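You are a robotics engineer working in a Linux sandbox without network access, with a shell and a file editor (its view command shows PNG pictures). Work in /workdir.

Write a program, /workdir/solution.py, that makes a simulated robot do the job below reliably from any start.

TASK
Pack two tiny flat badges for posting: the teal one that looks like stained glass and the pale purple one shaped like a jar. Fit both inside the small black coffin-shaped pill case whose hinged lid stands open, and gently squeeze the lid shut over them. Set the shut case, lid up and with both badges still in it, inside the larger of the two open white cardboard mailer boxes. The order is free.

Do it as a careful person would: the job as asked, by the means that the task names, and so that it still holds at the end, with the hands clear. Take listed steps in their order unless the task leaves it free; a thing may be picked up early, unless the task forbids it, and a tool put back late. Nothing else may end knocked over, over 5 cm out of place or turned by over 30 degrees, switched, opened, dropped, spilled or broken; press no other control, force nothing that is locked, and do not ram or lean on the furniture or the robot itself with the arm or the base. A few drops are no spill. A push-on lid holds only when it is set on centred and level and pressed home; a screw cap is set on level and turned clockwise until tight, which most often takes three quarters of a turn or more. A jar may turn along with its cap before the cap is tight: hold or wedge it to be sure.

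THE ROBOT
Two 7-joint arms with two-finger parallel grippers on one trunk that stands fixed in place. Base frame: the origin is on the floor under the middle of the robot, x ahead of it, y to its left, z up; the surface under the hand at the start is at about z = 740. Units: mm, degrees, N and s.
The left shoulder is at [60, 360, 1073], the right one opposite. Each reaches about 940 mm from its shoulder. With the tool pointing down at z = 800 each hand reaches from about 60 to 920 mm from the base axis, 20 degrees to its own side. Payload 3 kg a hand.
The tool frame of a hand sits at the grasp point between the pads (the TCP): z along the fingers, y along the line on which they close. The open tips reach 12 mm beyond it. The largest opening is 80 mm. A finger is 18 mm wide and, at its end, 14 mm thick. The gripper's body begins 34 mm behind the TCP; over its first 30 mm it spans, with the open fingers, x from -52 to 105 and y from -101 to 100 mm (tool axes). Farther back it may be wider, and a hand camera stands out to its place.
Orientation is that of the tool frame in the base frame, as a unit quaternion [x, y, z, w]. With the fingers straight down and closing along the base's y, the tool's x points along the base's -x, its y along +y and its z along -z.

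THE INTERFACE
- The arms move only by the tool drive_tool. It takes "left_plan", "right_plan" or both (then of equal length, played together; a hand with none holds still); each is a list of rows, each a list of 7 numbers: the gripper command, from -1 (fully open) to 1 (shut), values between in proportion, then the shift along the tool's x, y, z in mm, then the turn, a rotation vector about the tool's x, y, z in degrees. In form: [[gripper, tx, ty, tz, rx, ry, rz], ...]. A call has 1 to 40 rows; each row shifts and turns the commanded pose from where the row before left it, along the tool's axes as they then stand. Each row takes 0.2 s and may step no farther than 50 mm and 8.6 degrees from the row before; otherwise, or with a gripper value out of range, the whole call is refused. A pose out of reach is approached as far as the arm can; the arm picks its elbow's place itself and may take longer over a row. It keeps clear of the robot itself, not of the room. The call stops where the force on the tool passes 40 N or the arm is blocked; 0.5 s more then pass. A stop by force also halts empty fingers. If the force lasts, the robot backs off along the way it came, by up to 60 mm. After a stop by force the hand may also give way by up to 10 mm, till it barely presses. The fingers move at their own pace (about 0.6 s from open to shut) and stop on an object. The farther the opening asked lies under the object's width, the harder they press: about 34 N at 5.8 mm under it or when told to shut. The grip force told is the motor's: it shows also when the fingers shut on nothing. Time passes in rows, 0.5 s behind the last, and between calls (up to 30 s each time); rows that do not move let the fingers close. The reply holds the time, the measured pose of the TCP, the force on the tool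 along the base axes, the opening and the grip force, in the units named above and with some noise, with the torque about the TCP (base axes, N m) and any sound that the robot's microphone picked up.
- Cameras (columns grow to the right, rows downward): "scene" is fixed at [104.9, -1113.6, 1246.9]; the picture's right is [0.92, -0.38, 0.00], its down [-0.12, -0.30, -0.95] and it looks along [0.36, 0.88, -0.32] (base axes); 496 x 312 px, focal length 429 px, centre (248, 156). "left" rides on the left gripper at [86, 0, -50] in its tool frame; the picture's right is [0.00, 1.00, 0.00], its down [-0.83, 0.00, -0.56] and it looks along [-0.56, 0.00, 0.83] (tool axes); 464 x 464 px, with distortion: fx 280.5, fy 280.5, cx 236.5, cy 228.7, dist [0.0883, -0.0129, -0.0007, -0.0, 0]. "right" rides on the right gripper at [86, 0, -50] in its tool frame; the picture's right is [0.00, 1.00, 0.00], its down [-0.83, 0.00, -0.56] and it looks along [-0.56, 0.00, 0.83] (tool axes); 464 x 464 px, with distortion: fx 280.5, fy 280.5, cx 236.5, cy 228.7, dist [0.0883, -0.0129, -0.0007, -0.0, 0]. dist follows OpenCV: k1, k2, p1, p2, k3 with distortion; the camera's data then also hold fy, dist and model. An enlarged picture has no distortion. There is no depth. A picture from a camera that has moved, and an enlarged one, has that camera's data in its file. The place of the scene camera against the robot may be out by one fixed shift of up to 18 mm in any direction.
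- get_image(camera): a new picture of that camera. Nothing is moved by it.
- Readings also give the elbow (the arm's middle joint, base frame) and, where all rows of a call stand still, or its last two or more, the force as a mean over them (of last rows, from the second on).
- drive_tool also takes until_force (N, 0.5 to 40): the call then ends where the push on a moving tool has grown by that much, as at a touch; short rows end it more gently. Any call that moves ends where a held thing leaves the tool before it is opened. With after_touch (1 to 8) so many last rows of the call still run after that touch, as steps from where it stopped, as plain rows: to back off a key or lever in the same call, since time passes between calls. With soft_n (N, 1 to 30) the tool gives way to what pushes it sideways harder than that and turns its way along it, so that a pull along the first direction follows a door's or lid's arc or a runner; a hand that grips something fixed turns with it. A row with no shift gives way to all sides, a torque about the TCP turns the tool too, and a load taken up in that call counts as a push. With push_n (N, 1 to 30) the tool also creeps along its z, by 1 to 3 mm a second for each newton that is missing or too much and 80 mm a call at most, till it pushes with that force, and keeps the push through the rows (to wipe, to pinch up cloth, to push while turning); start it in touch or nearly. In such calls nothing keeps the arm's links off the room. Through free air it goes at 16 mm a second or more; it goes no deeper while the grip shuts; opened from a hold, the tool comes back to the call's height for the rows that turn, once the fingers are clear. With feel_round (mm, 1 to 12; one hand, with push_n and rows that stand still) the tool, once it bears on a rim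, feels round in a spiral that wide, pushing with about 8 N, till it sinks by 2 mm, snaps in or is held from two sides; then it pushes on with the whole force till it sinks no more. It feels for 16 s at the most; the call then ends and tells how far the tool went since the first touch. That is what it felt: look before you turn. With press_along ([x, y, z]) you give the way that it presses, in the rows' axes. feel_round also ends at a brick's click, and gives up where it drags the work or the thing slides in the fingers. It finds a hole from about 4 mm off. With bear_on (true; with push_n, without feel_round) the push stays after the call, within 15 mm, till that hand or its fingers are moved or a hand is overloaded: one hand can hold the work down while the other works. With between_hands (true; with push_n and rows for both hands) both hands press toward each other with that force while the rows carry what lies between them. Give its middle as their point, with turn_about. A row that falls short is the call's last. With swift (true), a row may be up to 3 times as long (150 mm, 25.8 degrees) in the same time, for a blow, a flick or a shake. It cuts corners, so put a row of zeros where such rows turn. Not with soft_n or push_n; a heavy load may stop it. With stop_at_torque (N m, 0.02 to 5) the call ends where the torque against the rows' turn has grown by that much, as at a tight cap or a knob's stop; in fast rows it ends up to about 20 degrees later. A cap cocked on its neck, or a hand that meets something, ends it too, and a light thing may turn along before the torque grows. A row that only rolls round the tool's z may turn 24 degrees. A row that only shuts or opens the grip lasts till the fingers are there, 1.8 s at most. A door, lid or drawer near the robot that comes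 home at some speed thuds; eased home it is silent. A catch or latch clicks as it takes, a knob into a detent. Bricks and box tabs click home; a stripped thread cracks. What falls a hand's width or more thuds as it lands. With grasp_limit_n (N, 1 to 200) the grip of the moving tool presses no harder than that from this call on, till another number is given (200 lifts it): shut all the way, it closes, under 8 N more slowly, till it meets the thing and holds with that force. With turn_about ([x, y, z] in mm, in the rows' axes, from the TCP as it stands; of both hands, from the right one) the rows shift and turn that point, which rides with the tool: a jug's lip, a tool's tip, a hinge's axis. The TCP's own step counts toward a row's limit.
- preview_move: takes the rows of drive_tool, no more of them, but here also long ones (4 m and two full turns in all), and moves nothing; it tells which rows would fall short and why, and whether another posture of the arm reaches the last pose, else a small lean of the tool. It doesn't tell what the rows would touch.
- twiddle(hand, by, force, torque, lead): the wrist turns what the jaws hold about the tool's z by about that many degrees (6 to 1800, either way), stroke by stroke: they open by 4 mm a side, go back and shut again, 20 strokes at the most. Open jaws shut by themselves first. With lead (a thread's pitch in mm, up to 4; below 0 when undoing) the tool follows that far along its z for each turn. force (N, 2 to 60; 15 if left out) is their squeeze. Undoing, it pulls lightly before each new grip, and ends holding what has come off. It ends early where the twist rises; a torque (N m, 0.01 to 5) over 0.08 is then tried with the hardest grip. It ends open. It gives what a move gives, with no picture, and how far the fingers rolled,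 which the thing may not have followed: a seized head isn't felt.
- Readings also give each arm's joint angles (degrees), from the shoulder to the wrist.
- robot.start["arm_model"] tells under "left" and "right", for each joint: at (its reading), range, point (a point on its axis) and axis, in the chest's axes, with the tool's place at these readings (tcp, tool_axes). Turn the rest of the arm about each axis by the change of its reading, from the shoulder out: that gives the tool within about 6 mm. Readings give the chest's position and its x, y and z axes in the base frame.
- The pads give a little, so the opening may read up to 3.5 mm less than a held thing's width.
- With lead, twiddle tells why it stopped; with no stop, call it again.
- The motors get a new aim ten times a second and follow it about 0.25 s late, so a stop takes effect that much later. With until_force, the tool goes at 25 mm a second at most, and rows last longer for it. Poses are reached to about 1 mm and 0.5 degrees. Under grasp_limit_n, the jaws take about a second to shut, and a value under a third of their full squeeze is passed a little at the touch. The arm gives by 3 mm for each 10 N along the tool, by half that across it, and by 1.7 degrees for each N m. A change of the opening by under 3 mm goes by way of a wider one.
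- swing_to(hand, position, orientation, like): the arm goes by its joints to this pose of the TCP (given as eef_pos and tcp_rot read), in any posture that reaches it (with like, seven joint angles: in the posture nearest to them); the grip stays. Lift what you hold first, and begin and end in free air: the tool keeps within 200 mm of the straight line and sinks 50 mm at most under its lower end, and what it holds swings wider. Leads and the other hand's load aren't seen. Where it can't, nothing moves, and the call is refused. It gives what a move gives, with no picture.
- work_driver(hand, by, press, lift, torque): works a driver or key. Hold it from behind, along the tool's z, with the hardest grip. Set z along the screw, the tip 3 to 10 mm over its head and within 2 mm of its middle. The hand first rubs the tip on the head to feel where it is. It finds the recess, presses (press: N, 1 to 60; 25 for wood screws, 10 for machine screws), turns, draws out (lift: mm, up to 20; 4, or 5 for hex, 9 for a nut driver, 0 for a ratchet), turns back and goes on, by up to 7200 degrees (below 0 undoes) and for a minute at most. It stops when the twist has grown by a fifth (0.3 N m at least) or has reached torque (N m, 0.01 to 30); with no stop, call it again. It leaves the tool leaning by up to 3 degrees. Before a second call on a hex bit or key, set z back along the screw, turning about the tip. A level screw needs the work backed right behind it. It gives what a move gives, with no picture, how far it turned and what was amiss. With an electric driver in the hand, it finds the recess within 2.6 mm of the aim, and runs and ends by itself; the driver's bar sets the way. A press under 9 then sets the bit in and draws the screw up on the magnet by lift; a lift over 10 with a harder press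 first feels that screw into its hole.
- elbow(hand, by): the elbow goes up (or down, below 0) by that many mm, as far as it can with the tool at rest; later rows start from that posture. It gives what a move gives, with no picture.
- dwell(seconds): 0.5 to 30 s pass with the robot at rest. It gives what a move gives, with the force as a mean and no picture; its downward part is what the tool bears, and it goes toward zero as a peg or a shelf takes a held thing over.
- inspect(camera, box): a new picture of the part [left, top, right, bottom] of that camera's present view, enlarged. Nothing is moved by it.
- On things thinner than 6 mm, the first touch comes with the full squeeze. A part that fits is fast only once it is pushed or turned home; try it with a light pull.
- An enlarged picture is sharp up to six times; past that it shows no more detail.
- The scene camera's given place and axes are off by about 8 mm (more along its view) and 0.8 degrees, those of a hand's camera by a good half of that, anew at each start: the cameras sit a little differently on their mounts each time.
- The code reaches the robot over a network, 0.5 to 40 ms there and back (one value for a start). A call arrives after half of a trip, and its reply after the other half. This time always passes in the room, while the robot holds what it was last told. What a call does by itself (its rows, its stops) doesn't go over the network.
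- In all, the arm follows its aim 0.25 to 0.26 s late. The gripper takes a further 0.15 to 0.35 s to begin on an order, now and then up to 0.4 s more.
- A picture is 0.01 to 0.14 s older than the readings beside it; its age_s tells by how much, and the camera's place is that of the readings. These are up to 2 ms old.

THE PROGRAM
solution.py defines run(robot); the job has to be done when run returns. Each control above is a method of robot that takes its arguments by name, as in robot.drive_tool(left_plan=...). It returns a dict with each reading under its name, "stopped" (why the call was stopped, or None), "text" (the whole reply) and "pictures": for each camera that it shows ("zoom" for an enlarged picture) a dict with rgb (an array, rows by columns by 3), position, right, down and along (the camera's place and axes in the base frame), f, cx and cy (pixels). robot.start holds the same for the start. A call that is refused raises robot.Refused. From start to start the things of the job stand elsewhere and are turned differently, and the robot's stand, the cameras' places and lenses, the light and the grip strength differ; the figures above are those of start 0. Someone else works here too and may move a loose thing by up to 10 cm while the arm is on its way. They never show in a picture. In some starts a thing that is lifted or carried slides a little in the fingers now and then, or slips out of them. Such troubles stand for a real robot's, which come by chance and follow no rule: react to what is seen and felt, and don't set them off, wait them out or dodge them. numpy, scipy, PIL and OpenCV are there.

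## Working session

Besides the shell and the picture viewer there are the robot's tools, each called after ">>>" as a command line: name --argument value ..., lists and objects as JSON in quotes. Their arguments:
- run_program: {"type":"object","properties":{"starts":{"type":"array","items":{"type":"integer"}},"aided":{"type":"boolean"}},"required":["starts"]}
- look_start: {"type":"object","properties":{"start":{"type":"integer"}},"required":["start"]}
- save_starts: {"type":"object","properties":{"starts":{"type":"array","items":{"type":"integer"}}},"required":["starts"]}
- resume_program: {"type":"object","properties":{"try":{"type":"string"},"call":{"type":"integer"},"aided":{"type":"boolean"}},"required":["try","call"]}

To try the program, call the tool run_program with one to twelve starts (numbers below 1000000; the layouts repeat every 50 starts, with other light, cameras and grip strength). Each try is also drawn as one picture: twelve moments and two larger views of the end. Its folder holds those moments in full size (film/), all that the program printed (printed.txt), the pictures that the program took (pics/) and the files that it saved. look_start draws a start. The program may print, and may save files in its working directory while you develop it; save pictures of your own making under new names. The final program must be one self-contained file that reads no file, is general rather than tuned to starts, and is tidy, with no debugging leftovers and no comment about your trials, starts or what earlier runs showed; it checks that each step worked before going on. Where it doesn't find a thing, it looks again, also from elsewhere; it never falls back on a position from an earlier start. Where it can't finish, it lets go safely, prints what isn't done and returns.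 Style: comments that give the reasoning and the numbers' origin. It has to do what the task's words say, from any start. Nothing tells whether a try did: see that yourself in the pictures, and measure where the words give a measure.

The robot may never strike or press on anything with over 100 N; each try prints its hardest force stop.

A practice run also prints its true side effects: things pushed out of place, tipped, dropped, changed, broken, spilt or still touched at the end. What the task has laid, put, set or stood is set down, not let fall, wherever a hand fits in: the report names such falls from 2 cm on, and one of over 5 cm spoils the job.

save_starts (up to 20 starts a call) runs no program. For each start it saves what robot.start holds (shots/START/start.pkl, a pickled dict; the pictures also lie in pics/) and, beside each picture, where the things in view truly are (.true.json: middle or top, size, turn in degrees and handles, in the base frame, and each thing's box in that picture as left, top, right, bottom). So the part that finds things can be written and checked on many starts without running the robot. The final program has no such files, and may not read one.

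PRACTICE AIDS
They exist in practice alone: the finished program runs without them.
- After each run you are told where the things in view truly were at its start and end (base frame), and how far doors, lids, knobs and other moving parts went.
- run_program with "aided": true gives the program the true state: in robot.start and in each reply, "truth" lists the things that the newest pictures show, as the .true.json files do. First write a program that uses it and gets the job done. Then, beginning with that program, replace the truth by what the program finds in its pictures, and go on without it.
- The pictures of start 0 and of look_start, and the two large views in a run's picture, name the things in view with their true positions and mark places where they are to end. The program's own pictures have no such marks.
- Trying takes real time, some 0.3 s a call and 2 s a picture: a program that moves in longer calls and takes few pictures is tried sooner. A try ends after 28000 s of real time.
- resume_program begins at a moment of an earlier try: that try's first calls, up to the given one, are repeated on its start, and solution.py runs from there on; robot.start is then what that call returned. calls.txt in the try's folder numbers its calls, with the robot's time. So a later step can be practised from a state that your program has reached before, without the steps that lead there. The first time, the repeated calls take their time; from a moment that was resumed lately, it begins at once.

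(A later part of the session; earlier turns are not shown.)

```bash
cd /workdir && sh mk.sh final && cat src/d_plan.py
```

```text
1970 solution.py


# ---------------------------------------------------------------- poses and room

# From the arm's model: the last joint's axis lies 207 mm behind the TCP, the wrist 88 mm beside
# it, and the wrist stays between 205 and 719 mm from the shoulder. By swinging its elbow aside
# the arm can make do with 35 mm less, though not from every posture.
WRIST_BEHIND, WRIST_BESIDE, ARM_FOLDED, ARM_LENGTH, ELBOW_PLAY = 207.0, 88.0, 205.0, 719.0, 35.0
HOVER = 77.0  # this far above a grip, the camera's axis meets the thing
LOW_HOVER = 30.0  # the fingertips are still clear of the case's rim


@dataclass(frozen=True)
class Pose:
    """A pose of a hand: its TCP, the angles of pointing_down, and the fingers' opening."""

    tcp: np.ndarray
    yaw: float = 0.0
    pitch: float = 0.0
    roll: float = 0.0
    gap: float = 80.0

    @classmethod
    def of(cls, tcp, axes, gap):
        yaw, pitch, roll = Rotation.from_matrix(axes @ np.diag([-1, 1, -1])).as_euler("ZYX", degrees=True)
        return cls(np.array(tcp, float), yaw, pitch, -roll, gap)

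    @cached_property
    def axes(self):
        return pointing_down(self.yaw, self.pitch, self.roll)

    def points(self, tool_points):
        return tool_points @ self.axes.T + self.tcp

    def at(self, spot):
        """This pose, which is given in a thing's own frame, when the thing stands at spot."""
        if len(spot) > 5:
            return Pose.of(placed(self.tcp, spot), axes_at(spot) @ self.axes, self.gap)
        return replace(self, tcp=placed(self.tcp, spot), yaw=self.yaw + spot[3])

    def raised(self, by):
        return replace(self, tcp=self.tcp + by * UP)

    def at_height(self, z):
        return self.raised(z - self.tcp[2])

    def upright(self):
        """The pose with the fingers straight down and the wrist where it is."""
        return Pose(self.tcp - WRIST_BEHIND * self.axes[:, 2] * [1, 1, 0], self.yaw, gap=self.gap)

    def mixed(self, other, share):
        """The pose that share of the way to other, with other's opening."""
        return Pose(*[(1 - share) * getattr(self, key) + share * getattr(other, key)
                      for key in ("tcp", "yaw", "pitch", "roll")], other.gap)

    def steps(self, goal, length):
        """Poses on the straight way to goal, at most length and 8 degrees (a row's limit) apart."""
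        swing = sum(abs(getattr(goal, key) - getattr(self, key)) for key in ("yaw", "pitch", "roll"))
        count = max(1, int(np.ceil(max(np.linalg.norm(goal.tcp - self.tcp) / length, swing / 8))))
        return [self.mixed(goal, (k + 1) / count) for k in range(count)]


def way_through(poses):
    return [pose for a, b in zip(poses, poses[1:]) for pose in a.steps(b, 15)]


def camera_at(place, yaw, pitch):
    return Pose(place - pointing_down(yaw, pitch) @ CAMERA_AT, yaw, pitch)


def filled(ranges):
    """Points all through a block, 8 mm apart across and 18 along the fingers."""
    return block(*[np.linspace(a, b, int(np.ceil(abs(b - a) / pitch)) + 1)
                   for (a, b), pitch in zip(ranges, (8, 8, 18))])


@lru_cache(maxsize=None)
def hand_points(gap):
    return np.vstack([filled(ranges) for ranges in hand_blocks(gap)])


def distance_to(part):
    """A function that tells how far points are from a convex part; it errs on the near side."""
    faces = np.unique(ConvexHull(part).equations.round(4), axis=0)
    return lambda points: (points @ faces[:, :3].T + faces[:, 3]).max(axis=1)


class Room:
    """How much room there is beside the things of the height map, and round some loose parts."""

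    def __init__(self, heights):
        self.grid, self.levels, self.solids, self.floor = heights.grid, heights.levels, [], TABLE
        # The map is good to 3 mm in height.
        self.free = np.array([self.inside(heights.top <= z - 3) for z in self.levels]
                             + [np.full(self.grid.shape, 100)], np.uint8)
        past_edge = np.maximum.accumulate(heights.bare.any(axis=1))[:, None]
        self.table, self.low = self.inside(heights.bare), self.inside(past_edge & (heights.top < TABLE + 30))
        self.free[0] = self.table

    def inside(self, mask):
        return np.minimum(cv2.distanceTransform(mask.astype(np.uint8), cv2.DIST_L2, 5) * self.grid.cell, 100)

    def beside(self, parts, floor=TABLE):
        """This room with those parts in it, for work on a surface at the height floor."""
        room = copy.copy(self)
        room.solids, room.floor = self.solids + [distance_to(part) for part in parts], floor
        return room

    def around(self, points):
        # The map cannot tell what is under 7 mm high from print or shadow. Only what comes
        # right down to the table has to keep off all of that.
        level = np.searchsorted(self.levels, np.maximum(points[:, 2], self.floor + 11)) - 1
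        level[points[:, 2] > self.levels[-1] + 6] = -1
        level[points[:, 2] < TABLE + 2.8] = 0
        rows, columns = np.clip(np.rint(self.grid.index(points)).astype(int), 0,
                                np.array(self.grid.shape) - 1).T
        room = float(self.free[level, rows, columns].min())
        return min([room] + [solid(points).min() for solid in self.solids if room > 0])

    def clearance(self, *poses):
        return min(self.around(pose.points(hand_points(round(pose.gap)))) for pose in poses)


# ---------------------------------------------------------------- ways to do each step


@dataclass(frozen=True)
class Way:
    """The poses that a step takes, in the frame of the thing handled, and points on the lines
    of sight that it needs. The drawback counts against the way's room, in mm."""

    drawback: float
    poses: tuple
    sight: np.ndarray = None

    def at(self, spot):
        return [pose.at(spot) for pose in self.poses]


def tip_at(point, yaw, pitch=0.0, roll=0.0, gap=80.0, across=0.0):
    """The pose with the fingertips at point: their middle, or the spot so far across from it."""
    return Pose(point - pointing_down(yaw, pitch, roll) @ [0, across, TIP], yaw, pitch, roll, gap)


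def standing(point, yaw, pitch, gap):
    """The pose with the fingertips over point and their lower edge on its level."""
    return tip_at(point + 8.8 * abs(np.sin(np.radians(pitch))) * UP, yaw, pitch, gap=gap)


def badge_ways():
    """Square across its 19 mm width a badge holds best. Next comes square along its 24 mm length,
    which turns the gripper's long body away from a tall neighbour; a slight lean lifts the camera
    or the motor over one. Gripped far askew, a badge can shoot out of the fingers."""
    rim = np.array([13 * heading(angle) + 5 * UP for angle in range(0, 360, 45)])
    sides = ((0, 19), (180, 19), (90, 24), (-90, 24))
    for (yaw, span), askew, pitch, spare in itertools.product(sides, (0, -15, 15), (0, -5, 5), (19, 10)):
        pose = standing(np.zeros(3), yaw + askew, pitch, span + spare)
        sight = np.linspace(rim, pose.raised(LOW_HOVER).points(CAMERA_AT), 16).reshape(-1, 3)
        yield Way(abs(askew) / 5 + abs(pitch) / 2 + (19 - spare) / 3 + span - 19, (pose,), sight)


def nudge_ways():
    """The shut fingers on top of a badge. Held flat, they may overlap it by a third only;
    leaning far, to get under an overhang, they must have their lower edge on it."""
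    stands = [*itertools.product((0, -4, 4), (0, -6, 6, -11, 11)), *itertools.product((-15, -28), (8, 2))]
    for yaw, (pitch, off) in itertools.product(range(0, 360, 15), stands):
        yield Way(abs(pitch) / 2 + abs(off), (standing(off * heading(yaw) + 2.5 * UP, yaw, pitch, 0),))


def squeezing(side, gap, out=0.0):
    """The hand astride the open case and rolled by 25 degrees: the low finger backs the front
    wall 8 mm above the table, the high one folds the lid over and ends on top of it."""
    return tip_at(np.array([20.0, 15.0, 8.0]) + out * heading(5), 5 - 90 * side, 0, 25 * side, gap,
                  side * gap / 2)


def hook_ways():
    """One finger of the open hand in the widest part of the tray, where it fits at any yaw.
    The gripper's body then reaches only 54 mm beyond it."""
    tray, lid = map(distance_to, case_parts((0, 0, 0, 0, LID_OPEN)))
    for yaw, side, roll, pitch in itertools.product(range(0, 360, 15), (1, -1), (0, 12), (0, -15)):
        pose = tip_at(np.array([-1.0, 10.0, 9.0]), yaw, pitch, side * roll, 80, side * (40 + PAD / 2))
        other_finger = pose.points(filled(finger_ends(80)[0 if side > 0 else 1]))
        if lid(pose.points(hand_points(80))).min() > 4 and tray(other_finger).min() > 10:
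            yield Way(roll / 4 - pitch / 4, (pose,))


BADGE_WAYS, NUDGE_WAYS = list(badge_ways()), list(nudge_ways())
# The fingers close along the case, where they have room to let go; from the front the camera sees in.
LAY_WAYS = [Way(drawback, (tip_at(np.array([-0.2, 6.0, CASE_FLOOR]), yaw, gap=26),))
            for drawback, yaw in ((0, 178), (4, -2))]
# Coming down 4.5 mm out, the fingertips pass the front rim and the lid's edge with 3.5 to spare.
SQUEEZE_WAYS = [Way(0, (squeezing(side, 80, 4.5), squeezing(side, 56), squeezing(side, 32)))
                for side in (1, -1)]
# One pad lies flat on the front wall of the leg, the other meets the back shoulder right opposite.
LIFT_WAYS = [Way(0, (tip_at(np.array([-2.1, 5.1, 10.0]), yaw, gap=58),)) for yaw in (81, -99)]
# Inside the tray the fingers would jam at an opening of 52. At 44 they have 4 mm of play at each
# narrow end, and steer it. Their tips stay 9.5 mm up, clear of two badges.
CAGE_WAYS = [Way(drawback, (tip_at(np.array([-0.7, 3.0, 9.5]), yaw, gap=6),
                            tip_at(np.array([0.6, 1.0, 9.5]), yaw, gap=44)))
             for drawback, yaw in ((0, 180), (2, 0))]
HOOK_WAYS = list(hook_ways())
# The shut fingers on the middle of the shut lid: the pads hold it better than the table does.
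PRESS_WAYS = [Way(0, (tip_at(np.array([-1.0, 4.0, CASE_TOP]), yaw, gap=0),)) for yaw in range(0, 360, 15)]


def open_ways(ways, spot, hands, room, margin=5.0):
    """Each (score, hand, way) that can be done with that margin when the thing is at spot."""
    for way in ways:
        poses = way.at(spot)
        able = [hand for hand in hands if hand.reaches(*poses, spare=5 + margin)]
        if not able or (clearance := room.clearance(*poses)) < margin:
            continue
        if way.sight is None or room.around(placed(way.sight, spot)) >= min(margin, 6):
            # The first 6 mm of room count threefold, and more than 16 make a way no better.
            score = min(clearance, 16) + 2 * min(clearance, 6) - way.drawback
            yield from ((score, hand, way) for hand in able)


def is_open(*arguments):
    return next(open_ways(*arguments), None) is not None


def spots_round(spot, reach, turns, room, spare):
    """Spots on the table with spare mm of it bare all round, the nearest first; a degree of turn
    counts as half a mm."""
    steps = np.arange(-reach, reach + 1, 8.0)
    moves = block(steps, steps, turns)
    moves = moves[room.grid.read(room.table, spot[:2] + moves[:, :2]) > spare]
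    for dx, dy, dyaw in moves[np.argsort(np.hypot(*moves.T[:2]) + np.abs(moves[:, 2]) / 2)]:
        yield np.r_[spot[0] + dx, spot[1] + dy, TABLE, spot[3] + dyaw, spot[4:]]


def along(outline, pace):
    """Points all along a closed outline."""
    ends = zip(outline, np.roll(outline, -1, axis=0))
    return np.vstack([np.linspace(a, b, int(np.linalg.norm(b - a) / pace) + 2) for a, b in ends])


CASE_FOOT = along(prism(CASE_OUTLINE, 0, 0)[:6], 6.0)


def stow_ways(box, load, slid, hand):
    """Each (score, pose in the box's frame) that sets the held case into the box.

    The gripper's body is longer than the box, so it comes to rest across the rim, with the case
    1 cm over the floor. Camera and motor then have to fit between the two flaps.
    """
    ends = [distance_to(plate) for plate in box_ends()]
    points = np.vstack([hand_points(46), load.shape + [slid, 0, 0]])
    for yaw, pitch, shift in itertools.product((0, 180), (0, 3, 6, 9), range(-32, 33, 2)):
        pose = Pose(np.array([shift, 0.0, 0.0]), yaw, pitch, gap=46)
        pose = pose.raised(BOX_DEPTH - pose.points(block((-21, 21), [0], [-34]))[:, 2].min())
        spare = min(hand.spare_reach(pose.at(box).raised(up)) for up in (0, 150))
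        if spare > 2 and (room := min(end(pose.points(points)).min() for end in ends)) > 0:
            yield room + min(spare, 12) / 3 - pitch / 5, pose


def play(pose, direction):
    """How far the fingertips that stand in the tray at pose go in a direction before they meet its
    wall; both are given in the case's frame."""
    walls = ConvexHull(CASE_CAVITY).equations
    tips = pose.points(np.vstack([block(xs, ys, [TIP]) for xs, ys, _ in finger_ends(pose.gap)]))
    gaps = -(tips[tips[:, 2] < CASE_RIM, :2] @ walls[:, :2].T + walls[:, 2])
    closing = np.maximum(walls[:, :2] @ direction[:2], 1e-6)
    return min((gaps[(gaps > 0).all(axis=1)] / closing).ravel(), default=0.0)


def plan_drag(case, options, room, turns, will_do):
    """How to slide the case over bare table to the nearest spot that will do, by one of the options
    (hand, way): that option, the spots on the way and how far the hand leads them; or None."""
    lid = along(case_parts((0, 0, 0, 0, case[4]))[1][:6], 12.0)
    # Where it stands the map may show less room than the 4 mm asked for on the way.
    foot_room = min(room.around(placed(CASE_FOOT, case)), 4)
    lid_room = min(room.around(placed(lid, case)), 4)
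    for goal in spots_round(case, 176, turns, room, 26) if options else ():
        futile = np.linalg.norm((goal - case)[:4] * [1, 1, 0, 0.5]) < 15  # lost in the case's own turning
        if futile or room.around(placed(CASE_FOOT, goal)) < 8 or not will_do(goal):
            continue
        course = bearing(goal - case)
        for via in ((case + goal) / 2, np.r_[goal[:3], case[3:]]):
            track = np.vstack([np.linspace(case, via, 12), np.linspace(via, goal, 12)])
            if all(room.around(placed(CASE_FOOT, spot)) >= foot_room
                   and room.around(placed(lid, spot)) >= lid_room for spot in track):
                for hand, way in options:
                    lead = np.r_[heading(course), 0, 0] * play(way.poses[-1], heading(course - goal[3]))
                    poses = [way.poses[-1].at(spot) for spot in (case + lead / 2, *track + lead)]
                    if hand.reaches(*poses) and room.clearance(*poses) >= 4:
                        return hand, way, (via, goal), lead
    return None


def plan_nudge(badge, options, room, packers):
    """The stroke, by one of the options (hand, way), that leaves a badge easiest to take, and best
    by one of the packers: that option and the goal, or None. A badge lags behind the fingertips
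    by a tenth of the way, so that it would be left behind by strokes much over 30 mm."""
    hands = {hand for hand, _ in options} | set(packers)

    def worth(goal):
        grips = open_ways(BADGE_WAYS, goal, hands, room, 6)
        scores = [score + 10 * (hand in packers) for score, hand, _ in grips]
        # Where one stroke is not enough, it should gain room and turn the badge square to the hand.
        askew = min(abs(wrapped(way.at(badge)[0].yaw - goal[3], 180)) for _, way in options)
        return (max(scores, default=0) + room.around(goal[None, :3]) / 5 - askew / 10
                - abs(goal[3] - badge[3]) / 30)

    least = min(room.around(badge[None, :3]), 10)
    goals = spots_round(badge, 24, (0, -12, 12, -25, 25, -40, 40, -60, 60), room, 14) if options else ()
    for goal in sorted(goals, key=worth, reverse=True):
        track = np.linspace(badge, goal, 8)
        for hand, way in options if room.around(track[:, :3]) >= least and np.any(goal != badge) else ():
            poses = [way.at(spot)[0] for spot in track]
            if hand.reaches(*poses) and all(room.clearance(pose) >= 2 for pose in poses[::-1]):
                return hand, way, goal
    return None


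def detour(room, start, end):
    """Poses some 60 mm apart on a way from start to end that keeps a load over low ground, where it
    does no harm and can be picked up again if it slips. A mm over tall things counts as 30, and as
    less and less out to 100 mm from them, which is as far as the hand sticks out."""
    mesh = room.grid.point(np.argwhere(np.ones(room.grid.shape)[::15, ::15]) * 15)
    mesh = mesh[mesh[:, 0] < max(start.tcp[0], end.tcp[0])]  # beyond both ends the reach may not do
    places = np.vstack([start.tcp[:2], end.tcp[:2], mesh])
    lengths = np.linalg.norm(places[:, None] - places, axis=2)
    weights = np.interp(room.grid.read(room.low, (places[:, None] + places) / 2), (0, 40, 100), (30, 6, 1))
    weights = (2 * weights + weights.diagonal() + weights.diagonal()[:, None]) / 4  # its middle and ends
    costs = (lengths * weights + 3) * (lengths < 70)  # 3 mm for each stop favour the longer stages
    _, onward = dijkstra(costs, indices=1, return_predecessors=True)
    path = [0]
    while onward[path[-1]] > 1:
        path.append(onward[path[-1]])
    height = min(start.tcp[2], end.tcp[2])
    return [start, *[replace(start.mixed(end, k / len(path)), tcp=np.r_[places[node], height])
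                     for k, node in enumerate(path[1:], 1)], end]
```

```bash
cd /workdir && cat src/e_hand.py
```

```text
# ---------------------------------------------------------------- the hands

# Where each camera looks the table over from, at z = 1090: x, y, and the tool's yaw and pitch.
# The spots lie about 100 mm apart and out of line, so that edges of any direction show parallax.
SURVEY = {
    "left": ((330, 200, -20, 15), (420, 90, 0, 25), (340, -30, -20, 12), (480, -20, 20, 18),
             (520, 130, 0, 25), (620, 70, -20, 18), (620, 230, -70, 25), (740, 70, -110, 25),
             (740, 210, -90, 25), (500, 280, -50, 20)),
    "right": ((330, -400, 20, 15), (420, -290, 0, 25), (340, -150, 25, 12), (450, -50, 45, 18),
              (540, -130, 0, 25), (560, -270, -20, 18), (650, -160, 20, 15), (750, -130, 110, 25),
              (780, -300, 95, 25), (650, -400, 60, 22), (500, -450, 30, 20)),
}


@dataclass
class Load:
    """What a hand holds: its name, the way it was taken, where from, its corners in the tool
    frame, the opening under which it cannot be between the pads, the hand's pose at the grip,
    and a picture of it from just before."""

    name: str
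    way: Way
    origin: np.ndarray
    shape: np.ndarray
    least_gap: float
    grip: Pose
    picture: View
    unsure: bool = False  # it has slid or knocked against something, and must be taken anew
    spots_tried: tuple = ()  # where it could not be set down

    def slid(self, view):
        """How far it has moved along the tool's x since the fingers came round it, by the pattern
        on its top; None if that pattern does not show. The pads also centre it and turn it square."""
        def pattern(view, half, axes, origin):
            log = np.log(view.rgb.astype(np.float32) + 10)
            log += 2 * (log - log.mean(axis=2, keepdims=True))  # gloss changes the tint the least
            detail = blurred(log, 0.7) - blurred(log, 2.5)
            # With the contrast evened out, a shadow's edge counts no more than a printed line.
            detail /= np.sqrt(blurred((detail ** 2).mean(axis=2), 2.5) + 0.04 ** 2)[..., None]
            top = self.shape[:, 2].min()
            return view.flatten(detail, Grid(-half, half, 0.5), top, axes=axes, origin=origin)

        half = (0.35 * np.ptp(self.shape[:, :2], axis=0)).clip(0, 20)
        field = pattern(view, half + [14, 4], view.axes, view.tcp)
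        stamps = (pattern(self.picture, half, self.grip.axes @ turn("z", turned), self.grip.tcp)
                  for turned in range(-30, 31, 6))
        match = np.max([cv2.matchTemplate(field, stamp, cv2.TM_CCOEFF_NORMED) for stamp in stamps],
                       axis=(0, 2))
        return match.argmax() * 0.5 - 14 if match.max() > 0.33 else None


class Dropped(Stuck):
    """The hand's load has left the fingers."""

    def __init__(self, load, where):
        super().__init__(f"the {load.name} slipped out of the fingers")
        self.load, self.where = load, where


class FellShort(Stuck):
    """A hand has not got to where it was sent."""


class Hand:
    """One arm with its gripper and its camera."""

    def __init__(self, robot, name):
        self.robot, self.name = robot, name
        self.side = 1 if name == "left" else -1
        self.shoulder = np.add(robot.start["chest position"], robot.start["arm_model"][name]["point"][0])
        # The right hand rests farther out: the left one may have to work in front of its shoulder.
        self.rest = Pose(np.array([420.0, 480.0 if name == "left" else -620.0, 1080.0]))
        self.mount, self.gains, self.levellings, self.load = None, np.ones(3), 0, None
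        self.strayed = False  # it has fallen short since it was last straightened
        self.read(robot.start)
        self.aim = self.pose

    def read(self, reply):
        tcp, turned, gap = (reply[f"{self.name}_{key}"] for key in ("eef_pos", "tcp_rot", "finger_gap"))
        self.pose = self.unwound(Pose.of(tcp, Rotation.from_quat(turned).as_matrix(), gap))

    def easy_yaw(self, point):
        """The tool's yaw with the last joint in the middle of its range of 164 degrees each way."""
        return bearing(point - self.shoulder) - 45 * self.side

    def unwound(self, pose):
        middle = self.easy_yaw(pose.tcp)
        return replace(pose, yaw=middle + wrapped(pose.yaw - middle))

    def stretch(self, pose):
        """How far the wrist is from the shoulder at pose."""
        along = pose.axes[:, 2]
        back = self.shoulder - pose.tcp + WRIST_BEHIND * along
        return np.hypot(back @ along, np.linalg.norm(np.cross(back, along)) - WRIST_BESIDE)

    def spare_reach(self, pose):
        """How many mm the arm has to spare at pose; below 0 also if the last joint lacks range."""
        if abs(wrapped(pose.yaw - self.easy_yaw(pose.tcp))) > 142:
            return -100.0
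        stretch = self.stretch(pose)
        return min(ARM_LENGTH - stretch, stretch - ARM_FOLDED + ELBOW_PLAY)

    def unfolded(self, pose):
        """The pose, leaned away from the shoulder if the elbow would otherwise meet its stop.
        Only down at the table, where the fingers must stay as planned, does it count on its play."""
        least = ARM_FOLDED - np.interp(pose.tcp[2], (TABLE + 20, TABLE + 50), (ELBOW_PLAY, 0))
        ahead, aside, _ = heading(bearing(pose.tcp - self.shoulder) - pose.yaw)
        leans = (replace(pose, pitch=pose.pitch + by * ahead, roll=pose.roll + by * aside)
                 for by in np.arange(0, 30, 0.5))
        return next((lean for lean in leans if self.stretch(lean) >= least), pose)

    def reaches(self, *poses, spare=7):
        return all(self.spare_reach(pose) > spare for pose in poses)

    def level_way(self, start, end, room):
        """Poses from over start to over end, at the lowest height with 15 mm of room all round."""
        gap = self.aim.gap if self.load else end.gap
        points = np.vstack([hand_points(round(gap))] + ([self.load.shape] if self.load else []))
        for z in itertools.count(min(start.tcp[2], end.tcp[2]), 15):
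            route = [pose.at_height(max(z, pose.tcp[2])) for pose in (start, end)]
            if not self.reaches(*map(self.unfolded, way_through(route))):  # a lean swings the wrist wide
                route[1:1] = [pose.upright() for pose in route]
            lowered = (pose.raised(-15).points(points) for pose in way_through(route))
            if not room or all(room.around(body) >= 15 for body in lowered):
                return route

    def drive(self, *goals, step=45.0, **options):
        """Move straight through the goals, step mm a row, and come to rest. Gives the reply."""
        rows, last = [], self.aim
        for goal in goals:
            grip = 1.0 if self.load else float(np.clip(1 - goal.gap / 40, -1, 1))
            for stage in map(self.unfolded, last.steps(self.unwound(goal), step)):
                for pose in last.steps(stage, step + 1):
                    spin = Rotation.from_matrix(last.axes.T @ pose.axes).as_rotvec(degrees=True)
                    rows.append([grip, *map(float, last.axes.T @ (pose.tcp - last.tcp)), *map(float, spin)])
                    last = pose
            rows.append([grip] + [0.0] * 6)  # the arm follows a row late and would cut the corner
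        for first in range(0, len(rows), 40):
            try:
                reply = self.robot.drive_tool(**{f"{self.name}_plan": rows[first:first + 40]}, **options)
            except self.robot.Refused as why:
                self.aim = replace(self.pose, gap=self.aim.gap)
                raise Stuck(f"a move of the {self.name} hand was refused ({why})") from why
            self.read(reply)
            if reply["stopped"]:
                break
        # Rows count from the commanded pose, which the readings miss by a millimetre either way.
        arrived = np.linalg.norm(self.pose.tcp - last.tcp) < 10 and abs(self.pose.yaw - last.yaw) < 3
        trusted = np.linalg.norm(self.pose.tcp - last.tcp) < 2.5 and not reply["stopped"]
        self.aim = replace(self.pose.mixed(last, 0.5 * trusted), gap=last.gap)
        if self.load and self.pose.gap < self.load.least_gap:
            load, self.load = self.load, None
            raise Dropped(load, self.pose.tcp)
        if not arrived and not (reply["stopped"] and "until_force" in options):
            self.strayed = True
            raise FellShort(f"the {self.name} hand did not get to {last.tcp.round()}")
        return reply

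    def straighten(self):
        """Swing to rest in the posture of the start. Rows let the elbow drift, at worst till a joint
        is at its stop or the arm is in the other one's way. A swing may sink by 50 mm."""
        if self.pose.tcp[2] > HeightMap.levels[-1] + 100:
            with suppress(self.robot.Refused):
                self.read(self.robot.swing_to(
                    hand=self.name, position=self.rest.tcp.tolist(),
                    orientation=Rotation.from_matrix(self.rest.axes).as_quat().tolist(),
                    like=list(self.robot.start[f"{self.name}_joint angles"])))
            self.aim, self.strayed = replace(self.pose, gap=self.aim.gap), False

    def ease(self, goal):
        """Go to goal at 25 mm/s, ready to stop at a touch; 3 N is five times the force's noise."""
        if self.drive(goal, step=5, until_force=3)["stopped"]:
            if self.load:
                self.load.unsure = True
            raise Stuck(f"the {self.name} hand met something at {self.pose.tcp.round()}")

    def touch_down(self, goal, early):
        """Feel for what the hand should come to rest on at goal, or up to early mm above it."""
        self.ease(goal.raised(early + 2))
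        if not self.drive(goal.raised(-6), step=0.4, until_force=2)["stopped"]:
            raise Stuck(f"the {self.name} hand found nothing to rest on at {goal.tcp.round()}")

    def rub(self, *goals):
        """Slide what the fingertips rest on, bearing down with 5 N."""
        self.drive(*[goal.at_height(self.aim.tcp[2]) for goal in goals], step=3, push_n=5)

    def set_gap(self, gap, **options):
        """Move only the fingers. They may begin up to 0.75 s late. Gives the reply."""
        return self.drive(*[replace(self.aim, gap=gap)] * 2, **options)

    def grip(self, name, way, spot, parts, view, force, gaps):
        """Shut on the thing that view shows at spot; the opening must then lie within gaps."""
        halted = self.set_gap(0, grasp_limit_n=force)["stopped"]
        gap = self.pose.gap
        if halted or not gaps[0] < gap < gaps[1]:
            self.set_gap(way.poses[0].gap)
            raise Stuck(f"the fingers shut to {gap} mm, which is not the {name}")
        shape = (np.vstack(parts) - self.pose.tcp) @ self.pose.axes
        self.load = Load(name, way, spot, shape, gaps[0], self.pose, view)
        self.aim = replace(self.aim, gap=gap)

    def release(self):
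        """Open by 5.5 mm: clear of the pads' give, and no wider, for there are walls near."""
        self.load = None
        self.set_gap(self.pose.gap + 5.5)

    def look(self):
        picture = self.robot.get_image(camera=self.name)["pictures"][self.name]
        mount = np.zeros(6) if self.mount is None else self.mount
        view = View(picture, mount, self.gains, self.pose.tcp, self.pose.axes, self.pose.gap)
        if self.load:
            view.hide(self.load.shape)
        return view

    def level(self, views, case):
        """The survey's pictures all look down, so they leave the camera's height open by up to
        5 mm. The open case, of known size and on the table, tells it; the mean of all looks counts."""
        fit, support = fit_outline(case_parts, case, (8, 8, 8, 8, 0), views,
                                   lambda view: darkness(view, case), 0.1, (5, 4, 2.5, 1.5))
        if support > 0.66:
            self.levellings += 1
            up = views[0].told_axes.T @ views[0].axes @ pointing_down(0, 20).T @ UP  # at the survey's pitch
            self.mount[:3] += up * (case[2] - fit[2]) / self.levellings

    def survey(self, shift):
        """Pictures from this hand's survey spots, all moved by shift. They go far above all things."""
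        views = []
        for x, y, yaw, pitch in SURVEY[self.name]:
            with suppress(FellShort):  # a picture from short of the spot does as well
                self.drive(camera_at(np.array([x, y, 1090.0]) + shift, yaw, pitch))
            views.append(self.look())
        self.drive(self.rest)
        if self.mount is None:
            gains = white_balance(views)
            self.gains = self.gains * gains
            for view in views:
                view.balance(gains)
            self.mount = calibrate(views)
        if self.mount is None:
            raise Stuck(f"the {self.name} camera's pictures show too little to calibrate it")
        return views
```

```bash
cd /workdir && cat src/f_job.py
```

```text
# ---------------------------------------------------------------- the job

CASE = "pill case"
SURVEY_SHIFTS = ((0, 0, 0), (-35, 40, 20), (-20, -40, -20))


class Job:
    """What is known of the things, and the steps that pack them."""

    def __init__(self, robot):
        self.left, self.right = Hand(robot, "left"), Hand(robot, "right")
        self.hands = [self.right, self.left]  # the right one first: the mailer is on its side
        self.room = self.case = self.box = None
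        self.loose = {TEAL: None, JAR: None}  # the badges that are not in the case, and their spots
        self.shut = self.boxed = False
        self.lost_at = {}  # where each thing was last lost sight of
        self.missing = set()  # things to look round for there
        self.lost_at_case = set()  # badges that were last over the open case
        self.fallen = set()  # badges that may lie face down
        self.bumps = []  # patches of table where the fingers met something that the map does not show
        self.first_look = None  # the first survey's pictures, and the loose parts in them
        self.first_room = None
        self.map_in_doubt = False
        self.lost_aloft = False  # since the last survey a badge has been lost from above the table
        self.surveys = 0  # since the last step that worked
        self.approach, self.failed = None, []  # the step's ways and tool yaw; those that went wrong

    # ------------------------------------------------------------ looking

    def survey(self):
        """Look the whole table over. If that does not help, the next survey does so from other spots.
        But a badge on top of some thing shows only against the first pictures, and so from their spots."""
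        shift = np.array(SURVEY_SHIFTS[0 if self.lost_aloft else self.surveys % len(SURVEY_SHIFTS)])
        self.surveys, self.lost_aloft = self.surveys + 1, False
        for hand in self.hands:
            self.retire(hand)
        looks = {hand: hand.survey(shift * [1, hand.side, 1]) for hand in (self.left, self.right)}
        views = looks[self.left] + looks[self.right]
        case, score = find_case(views, 0 if self.shut else LID_OPEN)
        # Other black things get up to 0.64. The open case has to be there, so each time less will do.
        self.case = case if score > 0.68 - 0.05 * (self.surveys - 1) * (not self.shut) else None
        if self.case is None and self.shut and CASE in self.lost_at:
            self.case = find_tumbled(views, self.lost_at[CASE])
        for hand in looks if self.case is not None and not self.shut else ():
            if len(close := nearest_views(looks[hand], case[:3], 4)) > 1:
                hand.level(close, case)
        for kind in self.loose:
            self.loose[kind] = self.seek_badge(kind, views)
        heights = HeightMap(views, self.loose_parts())
        if self.box is None:
            self.box = find_box(views, heights)
        if self.box is not None:  # thin white card may not show in the map
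            heights.add(box_card(self.box))
        self.room, self.map_in_doubt = Room(heights).beside(self.bumps), False
        for kind in [kind for kind, badge in self.loose.items() if badge is None]:
            if self.first_look and not shift.any():
                self.loose[kind] = find_fallen(*self.first_look, views, self.loose_parts(), heights)
            if self.loose[kind] is None and kind in self.lost_at_case:
                print(f"The {kind} shows nowhere else, so it lies in the case, hidden or face down.")
                del self.loose[kind]
        if self.first_look is None:
            self.first_look, self.first_room = (views, self.loose_parts()), self.room

    def seek_badge(self, kind, views, near=None):
        """A badge by its print, or else by its back: a dark spot near where it was lost, on table
        that was bare at first. The shaded corners at the feet of other things are not."""
        badge = find_badge(views, kind, near)
        if badge is None and kind in self.lost_at:
            room = self.first_room.beside(self.loose_parts(but=kind))
            badge = find_badge(views, BACK, self.lost_at[kind],
                               lambda spot: room.around(np.r_[spot, TABLE][None]) > 7)
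            self.fallen.add(kind)
        return badge

    def unknown(self):
        things = {CASE: self.case, "mailer": self.box, **self.loose}
        held = [hand.load.name for hand in self.hands if hand.load]
        return [name for name, spot in things.items() if spot is None and name not in held]

    def needs_survey(self):
        free = not self.missing and not any(hand.load for hand in self.hands)
        return free and (self.map_in_doubt or bool(self.unknown()))

    def loose_parts(self, but=None):
        parts = [] if self.case is None or but == CASE else case_parts(self.case)
        return parts + [part for kind, badge in self.loose.items() if badge is not None and kind != but
                        for part in badge_parts(badge)]

    def room_for(self, name, floor=TABLE):
        return self.room.beside(self.loose_parts(but=name), floor)

    def spot(self, name):
        return self.case if name == CASE else self.loose[name]

    def note(self, name, spot):
        self.missing.discard(name)
        if name == CASE:
            self.case = spot
        else:
            self.loose[name] = spot

    def lose(self, name, near):
        if name != CASE and self.case is not None and np.linalg.norm(near[:2] - self.case[:2]) < 30:
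            self.lost_at_case.add(name)
        self.lost_aloft |= name != CASE and near[2] > TABLE
        self.note(name, None)
        self.lost_at[name] = np.r_[near[:2], TABLE, near[3:5]]
        self.missing.add(name)

    def sight(self, name, views, near):
        """Where the pictures show a badge or the case, at or round near; else None."""
        if name == CASE:
            case, score = fit_case(views, near)
            if score < 0.8:  # the shut case fits nearly as well end for end, so the near fit has a lead
                case, score = max((case, score), find_case(views, near[4], near),
                                  key=lambda fit: fit[1] + 0.1 * (fit[0] is case and score > 0.54))
            return case if score > 0.54 else None
        if len(views) > 1:
            return self.seek_badge(name, views, near)
        badge, score = measure_badge(views[0], near, near[2])
        # One picture gives the turn of so round a thing to 10 degrees only.
        if abs(wrapped(badge[3] - near[3], 180)) < 25:
            badge[3] = near[3]
        return badge if score > 0.6 else None

    def check_on(self, name, hand, spot):
        """Measure a thing from where the hand is now. Gives the picture."""
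        view = hand.look()
        if name == CASE and spot[4] == LID_OPEN:
            hand.level([view], spot)
        self.note(name, self.sight(name, [view], spot))
        if self.spot(name) is None:
            self.lose(name, spot)
        return view

    def look_round(self, name):
        """Look for a thing from three sides round where it was."""
        self.missing.remove(name)
        near = self.lost_at[name]
        hand = max(self.hands, key=lambda hand: (bool(hand.load), hand.side * near[1]))
        views, toward = [], bearing(hand.shoulder - near[:3])
        for side, away in ((-70, 70), (0, 110), (70, 70)):
            place = np.r_[near[:2], 1030] + away * heading(toward + side)
            with suppress(FellShort):
                self.go(hand, camera_at(place, toward + 180 + side, 12))
            views.append(hand.look())
        if name != CASE and self.case is not None and any(lies_in(self.case, name, view) for view in views):
            del self.loose[name]
        elif name == CASE and self.shut and any(holds_case(self.box, view) for view in views):
            self.boxed = True
        else:
            self.note(name, self.sight(name, views, near))

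    # ------------------------------------------------------------ moving

    def cross(self, hand, goal):
        """Up, across and down to goal. A load goes round tall things, in stages that are each as low
        as they can be, so that it does not fall far if it slips."""
        goal, room = hand.unwound(goal), self.room and self.room_for(None)
        stops = detour(room, hand.aim, goal) if hand.load else [hand.aim, goal]
        route, *others = [hand.level_way(start, end, room) for start, end in zip(stops, stops[1:])]
        for first, *rest in others:
            route = route[:-1] + [max(route[-1], first, key=lambda pose: pose.tcp[2])] + rest
        hand.drive(*route, step=30 if hand.load else 45)
        hand.drive(goal, step=25)

    def retire(self, hand):
        """Send a hand to its rest, out of the other one's way."""
        if hand.strayed or np.linalg.norm(hand.pose.tcp - hand.rest.tcp) > 20:
            try:
                self.cross(hand, hand.rest)
            finally:
                hand.straighten()

    def go(self, hand, goal):
        for other in self.hands:
            if other is not hand or hand.strayed:
                self.retire(other)
        self.cross(hand, goal)

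    def options(self, name, ways, spot, hands, margin):
        """Each (hand, way) that has room, the best first. One that went wrong before comes later:
        another yaw gives another view, with the glare and the shadows elsewhere."""
        def merit(option):
            score, _, way = option
            return score - 3 * sum(tried is ways and abs(wrapped(way.at(spot)[0].yaw - yaw)) < 30
                                   for tried, yaw in filter(None, self.failed))

        options = open_ways(ways, spot, hands, self.room_for(name, spot[2]), margin)
        return [option[1:] for option in sorted(options, key=merit, reverse=True)]

    def choose(self, name, ways, spot, hands):
        for hand, way in self.options(name, ways, spot, hands, 2.0):
            return hand, way
        raise self.no_room(name)

    def no_room(self, name):
        """The map may show more than is there, so a new survey is to follow."""
        self.map_in_doubt = True
        return Stuck(f"no hand has room at the {name}")

    def home_in(self, name, hand, ways, way):
        """Come down over a thing. It is measured from where the camera sees it best, and just
        before the fingers get there a last look makes sure of it. Gives its spot and that look."""
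        spot = self.spot(name)
        self.go(hand, way.at(spot)[0].raised(HOVER))
        self.approach = (ways, hand.aim.yaw)
        if spot[2] > TABLE:  # it does not stand out from its ground; the touch will tell
            hand.ease(way.poses[0].raised(LOW_HOVER).at(spot))
            return spot, hand.look()
        self.check_on(name, hand, spot)
        seen = self.spot(name)
        if seen is None or np.linalg.norm(seen[:2] - spot[:2]) > 5 or abs(wrapped(seen[3] - spot[3])) > 4:
            raise Stuck(f"the {name} is not where it was")
        hand.ease(way.at(seen)[0].raised(LOW_HOVER))
        view = hand.look()
        if name == CASE and case_shows([view], seen) < 0.42 or (
                name != CASE and measure_badge(view, seen, seen[2])[1] < 0.5):
            self.lose(name, seen)
            raise Stuck(f"the {name} is no longer under the hand")
        return seen, view

    def rise(self, hand, by=HOVER):
        """Straight up, slowly at first, while the fingers are among things."""
        hand.drive(hand.aim.raised(25), step=8)
        hand.drive(hand.aim.raised(by - 25), step=20)

    # ------------------------------------------------------------ the steps

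    def suits(self, case, margin):
        """Whether all that is left to do can be done with the case at this spot."""
        needs = [(LIFT_WAYS, [self.right])] + [(SQUEEZE_WAYS, self.hands)] * (not self.shut)
        if not all(is_open(ways, case, hands, self.room, margin) for ways, hands in needs):
            return False
        return all(self.packers(kind, case, margin) or self.cornered(kind, case) for kind in self.loose)

    def cornered(self, kind, case):
        """Whether a badge cannot be gripped wherever the case is, and the case at that spot
        does not hinder nudging it."""
        badge = self.loose[kind]
        if badge is None or is_open(BADGE_WAYS, badge, self.hands, self.room.beside([], badge[2]), 4):
            return False
        return (is_open(NUDGE_WAYS, badge, self.hands, self.room.beside(case_parts(case)), 4)
                or not is_open(NUDGE_WAYS, badge, self.hands, self.room, 4))

    def packers(self, kind, case, margin=2.0):
        """The hands that can bring this badge into the case at that spot."""
        holders = [hand for hand in self.hands if hand.load and hand.load.name == kind]
        hands = [hand for hand in holders or self.hands if is_open(LAY_WAYS, case, [hand], self.room, margin)]
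        if holders or not hands:
            return hands
        room = self.room.beside(case_parts(case), self.loose[kind][2])
        return [hand for hand in hands if is_open(BADGE_WAYS, self.loose[kind], [hand], room, min(margin, 4))]

    def in_the_open(self, badge):
        """Whether a badge at this spot is out of the case's way and easy to take."""
        return (self.case is None or np.linalg.norm(badge[:2] - self.case[:2]) > 110) and is_open(
            BADGE_WAYS, badge, [self.right], self.room.beside([], badge[2]), 12)

    def cramped(self):
        """Whether the case has to be moved before the work can go on."""
        if self.shut:
            return not is_open(LIFT_WAYS, self.case, self.hands, self.room, 2.0)
        return not self.suits(self.case, 5)

    def way_to_slide(self):
        """How to slide the case to where there is room to work on it, or None. If the fingers cannot
        get in along the open tray, one finger first pulls it out of its corner; it may turn as it comes."""
        room = self.room_for(CASE)

        def steerable(spot, margin):
            return all(is_open(CAGE_WAYS, spot + [0, 0, 0, turned, 0], self.hands, room, margin)
                       for turned in (-20, 0, 20))

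        if self.shut:
            means = [(PRESS_WAYS, [0], self.suits)]
        else:
            means = [(CAGE_WAYS, range(-120, 121, 12), self.suits)]
            if not is_open(CAGE_WAYS, self.case, self.hands, room, 12):
                means.append((HOOK_WAYS, [0], steerable))
        for (ways, turns, will_do), margin in itertools.product(means, (14, 9)):
            options = self.options(CASE, ways, self.case, self.hands, 3.0)[:12]
            if plan := plan_drag(self.case[:5], options, room, turns, lambda spot: will_do(spot, margin)):
                return ways, *plan
        return None

    def slide_case(self, ways, hand, way, track, lead):
        case, _ = self.home_in(CASE, hand, ways, way)
        entry = way.at(case)[0]
        if self.shut:
            self.lose(CASE, case)  # if the fingers miss it, it has to be looked for
            hand.touch_down(entry, early=2 if case[2] == TABLE else 10)
            hand.rub(*[way.at(spot)[0] for spot in track])
        else:
            hand.ease(entry)
            hand.set_gap(way.poses[-1].gap)
            for spot in track:
                hand.ease(way.at(spot + lead)[-1])
                self.case = spot
            hand.set_gap(entry.gap)
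        self.rise(hand)
        self.check_on(CASE, hand, track[-1])
        if self.case is not None and np.abs(placed(CASE_FOOT, self.case) - placed(CASE_FOOT, case)).max() < 4:
            raise Stuck("the case did not follow the fingers")

    def fetch_badge(self):
        """Take a badge that can go straight into the case, or else one that the other hand can
        put down in the open. Failing that, one has to be nudged out of its corner."""
        awkward = [kind for kind, badge in self.loose.items() if not self.in_the_open(badge)]
        choices = [(kind, self.packers(kind, self.case)) for kind in self.loose]
        for kind, hands in choices + [(kind, self.hands) for kind in awkward]:
            for hand, way in self.options(kind, BADGE_WAYS, self.loose[kind], hands, 3.0):
                return self.pick_badge(kind, hand, way)
        if not awkward:
            raise self.no_room(CASE)
        return self.nudge_badge(awkward[0])

    def nudge_badge(self, kind):
        badge = self.loose[kind]
        packers = [hand for hand in self.hands if is_open(LAY_WAYS, self.case, [hand], self.room, 2.0)]
        options = self.options(kind, NUDGE_WAYS, badge, self.hands, 2.0)[:24]
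        plan = plan_nudge(badge, options, self.room_for(kind), packers)
        if plan is None or badge[2] > TABLE:
            raise self.no_room(kind)
        hand, way, goal = plan
        pose = way.at(badge)[0]
        self.go(hand, pose.raised(LOW_HOVER))
        self.approach = (NUDGE_WAYS, hand.aim.yaw)
        self.lose(kind, badge)  # afterwards it is measured anew
        hand.touch_down(pose, early=2)
        if hand.pose.tcp[2] < pose.tcp[2] - 1.9:  # the bare table is 2.5 lower, the thinner badge 0.5
            raise Stuck(f"the {kind} is not under the fingertips")
        hand.rub(way.at(goal)[0])
        self.rise(hand)

    def pick_badge(self, kind, hand, way):
        direct = hand in self.packers(kind, self.case)
        badge, view = self.home_in(kind, hand, BADGE_WAYS, way)
        self.lose(kind, badge)  # if the grip fails, it has to be looked for
        pose = way.at(badge)[0]
        hand.touch_down(pose, early=2 if badge[2] == TABLE else 6)
        # A wire or a ring is too thin for the map. Shutting would drag it along and miss the badge.
        if badge[2] == TABLE and hand.pose.tcp[2] > pose.tcp[2] + 1.8:
            prints = [pose.points(block(xs, ys, (TIP - 1, TIP + 3))) for xs, ys, _ in finger_ends(pose.gap)]
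            self.bumps += prints
            self.room = self.room.beside(prints)
            raise Stuck(f"a finger came down on something beside the {kind}")
        # 10 N hold 3 g with ease. A badge is 19 to 24 mm between the pads, less their give.
        hand.grip(kind, way, badge, badge_parts(badge), view, 10, (13, 27))
        self.note(kind, None)
        self.lost_at_case.discard(kind)
        hand.load.unsure = not direct
        self.rise(hand, 40)
        if direct:
            self.badge_offset(hand, hand.look())

    def badge_offset(self, hand, view):
        """How far the held badge is off the pads' middle; with more than 4.5 mm it is taken anew."""
        kind, slid = hand.load.name, hand.load.slid(view)
        if slid is None and kind in self.fallen:  # its back is plain
            return 0.0
        if slid is None or abs(slid) > 4.5:
            hand.load.unsure = True
            raise Stuck(f"the {kind} has slid in the fingers")
        return slid

    def lay_badge(self, hand):
        kind = hand.load.name
        _, way = self.choose(CASE, LAY_WAYS, self.case, [hand])
        case, view = self.home_in(CASE, hand, LAY_WAYS, way)
        slid = self.badge_offset(hand, view)
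        # The badge and the fingers have 3.5 mm to spare each way, so they share the correction.
        pose = way.at(case)[0]
        pose = replace(pose, tcp=pose.tcp - pose.axes[:, 0] * slid / 2)
        hand.touch_down(pose, early=7)  # it may come to lie on the other badge
        hand.release()
        del self.loose[kind]
        self.rise(hand)
        view = self.check_on(CASE, hand, case)
        if self.case is not None and not lies_in(self.case, kind, view):
            self.lose(kind, case[:4])
            raise Stuck(f"the {kind} does not show in the case")

    def squeeze_lid(self):
        hand, way = self.choose(CASE, SQUEEZE_WAYS, self.case, self.hands)
        case, _ = self.home_in(CASE, hand, SQUEEZE_WAYS, way)
        side = np.sign(way.poses[0].roll)
        hand.ease(way.at(case)[0])
        # The low finger stays put while the other closes in small steps; the catch takes near 36.
        for gap in (72, 65, 58, 52, 47, 42, 38, 34, 31, 28):
            pose = squeezing(side, gap).at(case)
            clicked = "click" in hand.drive(pose, pose, step=2, grasp_limit_n=12)["text"]
            if clicked:
                break
        hand.set_gap(hand.pose.gap + 10)
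        self.rise(hand)
        self.check_on(CASE, hand, np.r_[case[:4], 0])
        if self.case is None:
            self.lost_at[CASE] = np.r_[case[:4], 0 if clicked else LID_OPEN]
        self.shut = clicked
        if not clicked:
            raise Stuck("the lid did not click")

    def lift_case(self):
        reachable = is_open(LIFT_WAYS, self.case, [self.right], self.room, 2.0)
        hand, way = self.choose(CASE, LIFT_WAYS, self.case, [self.right] if reachable else self.hands)
        case, view = self.home_in(CASE, hand, LIFT_WAYS, way)
        self.lose(CASE, case)  # if the grip fails, it has to be looked for
        hand.ease(way.at(case)[0])
        hand.grip(CASE, way, case[:5], case_parts(case), view, 20, (30, 46))  # it is 40.6 wide there
        self.note(CASE, None)
        if case[2] > TABLE:  # the grip is a rough one, and what the case lay on springs back
            hand.load.unsure, self.room = True, self.first_room
        self.rise(hand, 40)

    def stow_case(self, hand):
        def best_pose(slid):
            options = list(stow_ways(self.box, hand.load, slid, hand))
            if not options:
                raise Stuck("the hand cannot bring the case into the mailer")
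            return max(options, key=lambda option: option[0])[1].at(self.box)

        slid = 0.0
        self.go(hand, best_pose(slid).raised(125))
        for height in (125, 80):  # the case over the flaps, and between them
            hand.ease(best_pose(slid).raised(height))
            view = hand.look()
            box, support = fit_box([view], self.box)
            if support < 0.5 or np.linalg.norm(box[:2] - self.box[:2]) > 8:
                self.box = None
                raise Stuck("the mailer is not where it was")
            self.box, slid = box, hand.load.slid(view)
            if slid is None or abs(slid) > 10:
                hand.load.unsure = True
                raise Stuck("the case has slid in the fingers")
        pose = best_pose(slid)
        hand.ease(pose.raised(55))
        hand.touch_down(pose, early=6)
        hand.release()
        self.rise(hand, 125)
        self.boxed = holds_case(self.box, hand.look())
        if not self.boxed:
            self.lose(CASE, np.r_[self.box, 0])

    def put_down(self, hand):
        """Set the load on free table, near where it was taken from."""
        load, room = hand.load, self.room_for(hand.load.name)

        def will_do(spot):
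            if any(np.linalg.norm(spot[:2] - tried[:2]) < 40 for tried in load.spots_tried):
                return False
            if not is_open([load.way], spot, [hand], room, 9):
                return False
            if load.name == CASE:
                return room.around(placed(CASE_FOOT, spot)) > 10 and self.suits(spot, 9)
            return room.around(spot[None, :3]) > 40 and self.in_the_open(spot)

        spot = next(filter(will_do, spots_round(load.origin, 320, (0, -45, 45, 90), room, 30)), load.origin)
        load.spots_tried += (spot,)
        pose = load.way.at(spot)[0]
        self.go(hand, pose.raised(40))
        hand.touch_down(pose, early=20)
        hand.release()
        self.note(load.name, spot)
        self.rise(hand)
        self.check_on(load.name, hand, spot)

    def can_deliver(self, hand):
        if self.unknown() or hand.load.unsure:
            return False
        if hand.load.name == CASE:
            return hand is self.right
        return hand in self.packers(hand.load.name, self.case)

    def next_step(self):
        holder = next((hand for hand in self.hands if hand.load), None)
        if self.missing:
            return self.look_round(min(self.missing))
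        if holder and not self.can_deliver(holder):
            return self.put_down(holder)
        if self.needs_survey():
            return self.survey()
        if holder and holder.load.name == CASE:
            self.stow_case(holder)
        elif holder:
            self.lay_badge(holder)
        elif self.cramped() and (plan := self.way_to_slide()):
            self.slide_case(*plan)
        elif self.shut:
            self.lift_case()
        elif self.loose:
            self.fetch_badge()
        else:
            self.squeeze_lid()
        self.surveys = 0

    def finish(self):
        """Work until the case is in the mailer, or trying again no longer helps. After a setback
        the next step follows from what is known then."""
        for _ in range(100):
            self.approach = None
            try:
                self.next_step()
            except Stuck as why:
                print(f"Setback: {why}.")
                self.failed.append(self.approach)
                if isinstance(why, Dropped):
                    self.lose(why.load.name, np.r_[why.where, why.load.origin[3:]])
            searched_out = self.surveys > len(SURVEY_SHIFTS) and self.needs_survey()
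            if self.boxed or searched_out or len(self.failed) > 24:
                return

    def clear_hands(self):
        """Set down what is still held, and go back to rest; each hand has three tries."""
        for hand in self.hands:
            for _ in range(3):
                try:
                    if hand.load:
                        self.put_down(hand)
                    self.cross(hand, hand.rest)
                    break
                except Stuck as why:
                    print(f"Could not clear the {hand.name} hand: {why}.")


def run(robot):
    job = Job(robot)
    job.finish()
    job.clear_hands()
    undone = [] if job.boxed else [f"the {name} was not found" for name in job.unknown()]
    undone += [f"the {kind} is not in the case" for kind in job.loose]
    undone += ["the lid is not shut"] * (not job.shut) + ["the case is not in the mailer"] * (not job.boxed)
    print("Not done: " + "; ".join(undone) + "." if undone else "Done.")
```

```bash
cd /workdir && grep -n "def " src/c_find.py && sed -n '/^def find_fallen/,/^def [a-z_]*(/p' src/c_find.py && cat mks.sh && cat dev/sab.py && cat dev/ed.py && cat dev/dry.sh
```

```text
16:def case_parts(case):
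23:def darkness(view, point):
32:def case_shows(views, case):
48:def fit_case(views, guess, reaches=(4, 2.5, 1.5)):
56:def nearest_views(views, point, count):
61:def match_case(views, middle, reach, lid):
80:def dark_patches(views, grid, floor, count):
98:def find_case(views, lid, near=None):
106:def cross_shows(views, case):
108:    def red_share(*lines):
118:def find_tumbled(views, near):
142:def rectangle(length, width, z):
146:def box_parts(box):
151:def brownness(view):
156:def fit_box(views, guess, reaches=(8, 4, 2, 1.5)):
161:def find_box(views, heights):
192:def holds_case(box, view):
201:def flap_tip(end):
207:def flap_contrast(views, box):
220:def box_flap(end):
226:def box_card(box):
232:def box_ends():
250:def badge_parts(badge):
255:def log_colours(view, grid, z):
261:def unlikeness(kind, colours, cell):
272:def measure_badge(view, near, floor):
298:def find_badge(views, kind, near=None, possible=lambda spot: True):
327:def change(before, after, gone):
341:def find_fallen(earlier, gone, views, known, heights):
365:def lies_in(case, kind, view):
def find_fallen(earlier, gone, views, known, heights):
    """A badge that lies on some low thing: a spot of its size that is new since the earlier
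    pictures and is none of the known parts. None if there is no such spot."""
    grid, total, count = heights.grid, 0, 0
    points = np.dstack([grid.point(np.indices(grid.shape).transpose(1, 2, 0)), heights.top])
    for before, after in zip(earlier, views):
        pixels = after.project(points).astype(np.float32)
        usable = cv2.remap(np.float32(after.clear & ~grown(after.silhouette(known), 4)), pixels, None,
                           cv2.INTER_NEAREST)
        total += usable * cv2.remap(change(before, after, gone), pixels, None, cv2.INTER_LINEAR)
        count += usable
    changed = total / np.maximum(count, 2)
    radius = np.linalg.norm(np.indices((27, 27)) - 13, axis=0) * grid.cell
    inside, ring = radius < 9, (radius > 17) & (radius < 25)
    score = cv2.filter2D(changed, -1, inside / inside.sum() - ring / ring.sum())
    score *= ~heights.bare & (heights.top < TABLE + 60)
    if score.max() < 0.4:
        return None
    peak = points[np.unravel_index(score.argmax(), score.shape)]
    patch = points[(changed > 0.5) & (np.linalg.norm(points[..., :2] - peak[:2], axis=2) < 16)]
    floor = max(np.median(patch[:, 2]) - 2, TABLE + 3)  # the map shows the badge's top
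    return np.r_[patch[:, :2].mean(axis=0), floor, bearing(np.linalg.eigh(np.cov(patch[:, :2].T))[1][:, 1])]


def lies_in(case, kind, view):
cd /workdir; cat src/*.py dev/trace.py dev/sab.py > solution.py; echo "SAB=$1" >> solution.py; python -c "import solution"


# ======== development: drop things on purpose to test the recovery (not part of the program)
def _sab(n):
    f=getattr(Job,n)
    def g(j,hand):
        for s in SAB:
            if s[0]==hand.load.name:
                SAB.remove(s); _log('#### drop',s)
                p=Pose(np.array([j.box[0]+s[1],j.box[1]+s[2],s[3]]),hand.easy_yaw(j.box[:3])+s[4])
                j.go(hand,p)
                if s[5]: hand.drive(replace(p,pitch=s[5]))
                load,hand.load=hand.load,None; w=hand.pose.tcp
                hand.set_gap(70); hand.drive(hand.aim.raised(40)); hand.drive(p.raised(40))
                raise Dropped(load,w)
        return f(j,hand)
    setattr(Job,n,g)
_sab('lay_badge'); _sab('stow_case')
def sub(f,a,b):
    s=open(f).read(); assert s.count(a)==1,(f,s.count(a),a); open(f,'w').write(s.replace(a,b))
def cut(f,a,b,new):
    s=open(f).read(); i=s.index(a); j=s.index(b,i) if b else len(s); open(f,'w').write(s[:i]+new+s[j:])
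A,B,C,D,E,F=['/workdir/src/'+n+'.py' for n in ('a_view','b_map','c_find','d_plan','e_hand','f_job')]
cd /workdir; (python dev/z1.py $1 0 $2 > tmp/a.txt & python dev/z1.py $1 1 $2 > tmp/b.txt; wait) 2>&1; cat tmp/a.txt tmp/b.txt | grep -v "not in the start" | sort -n | sed 's/  */ /g; s/\. / /g'
```

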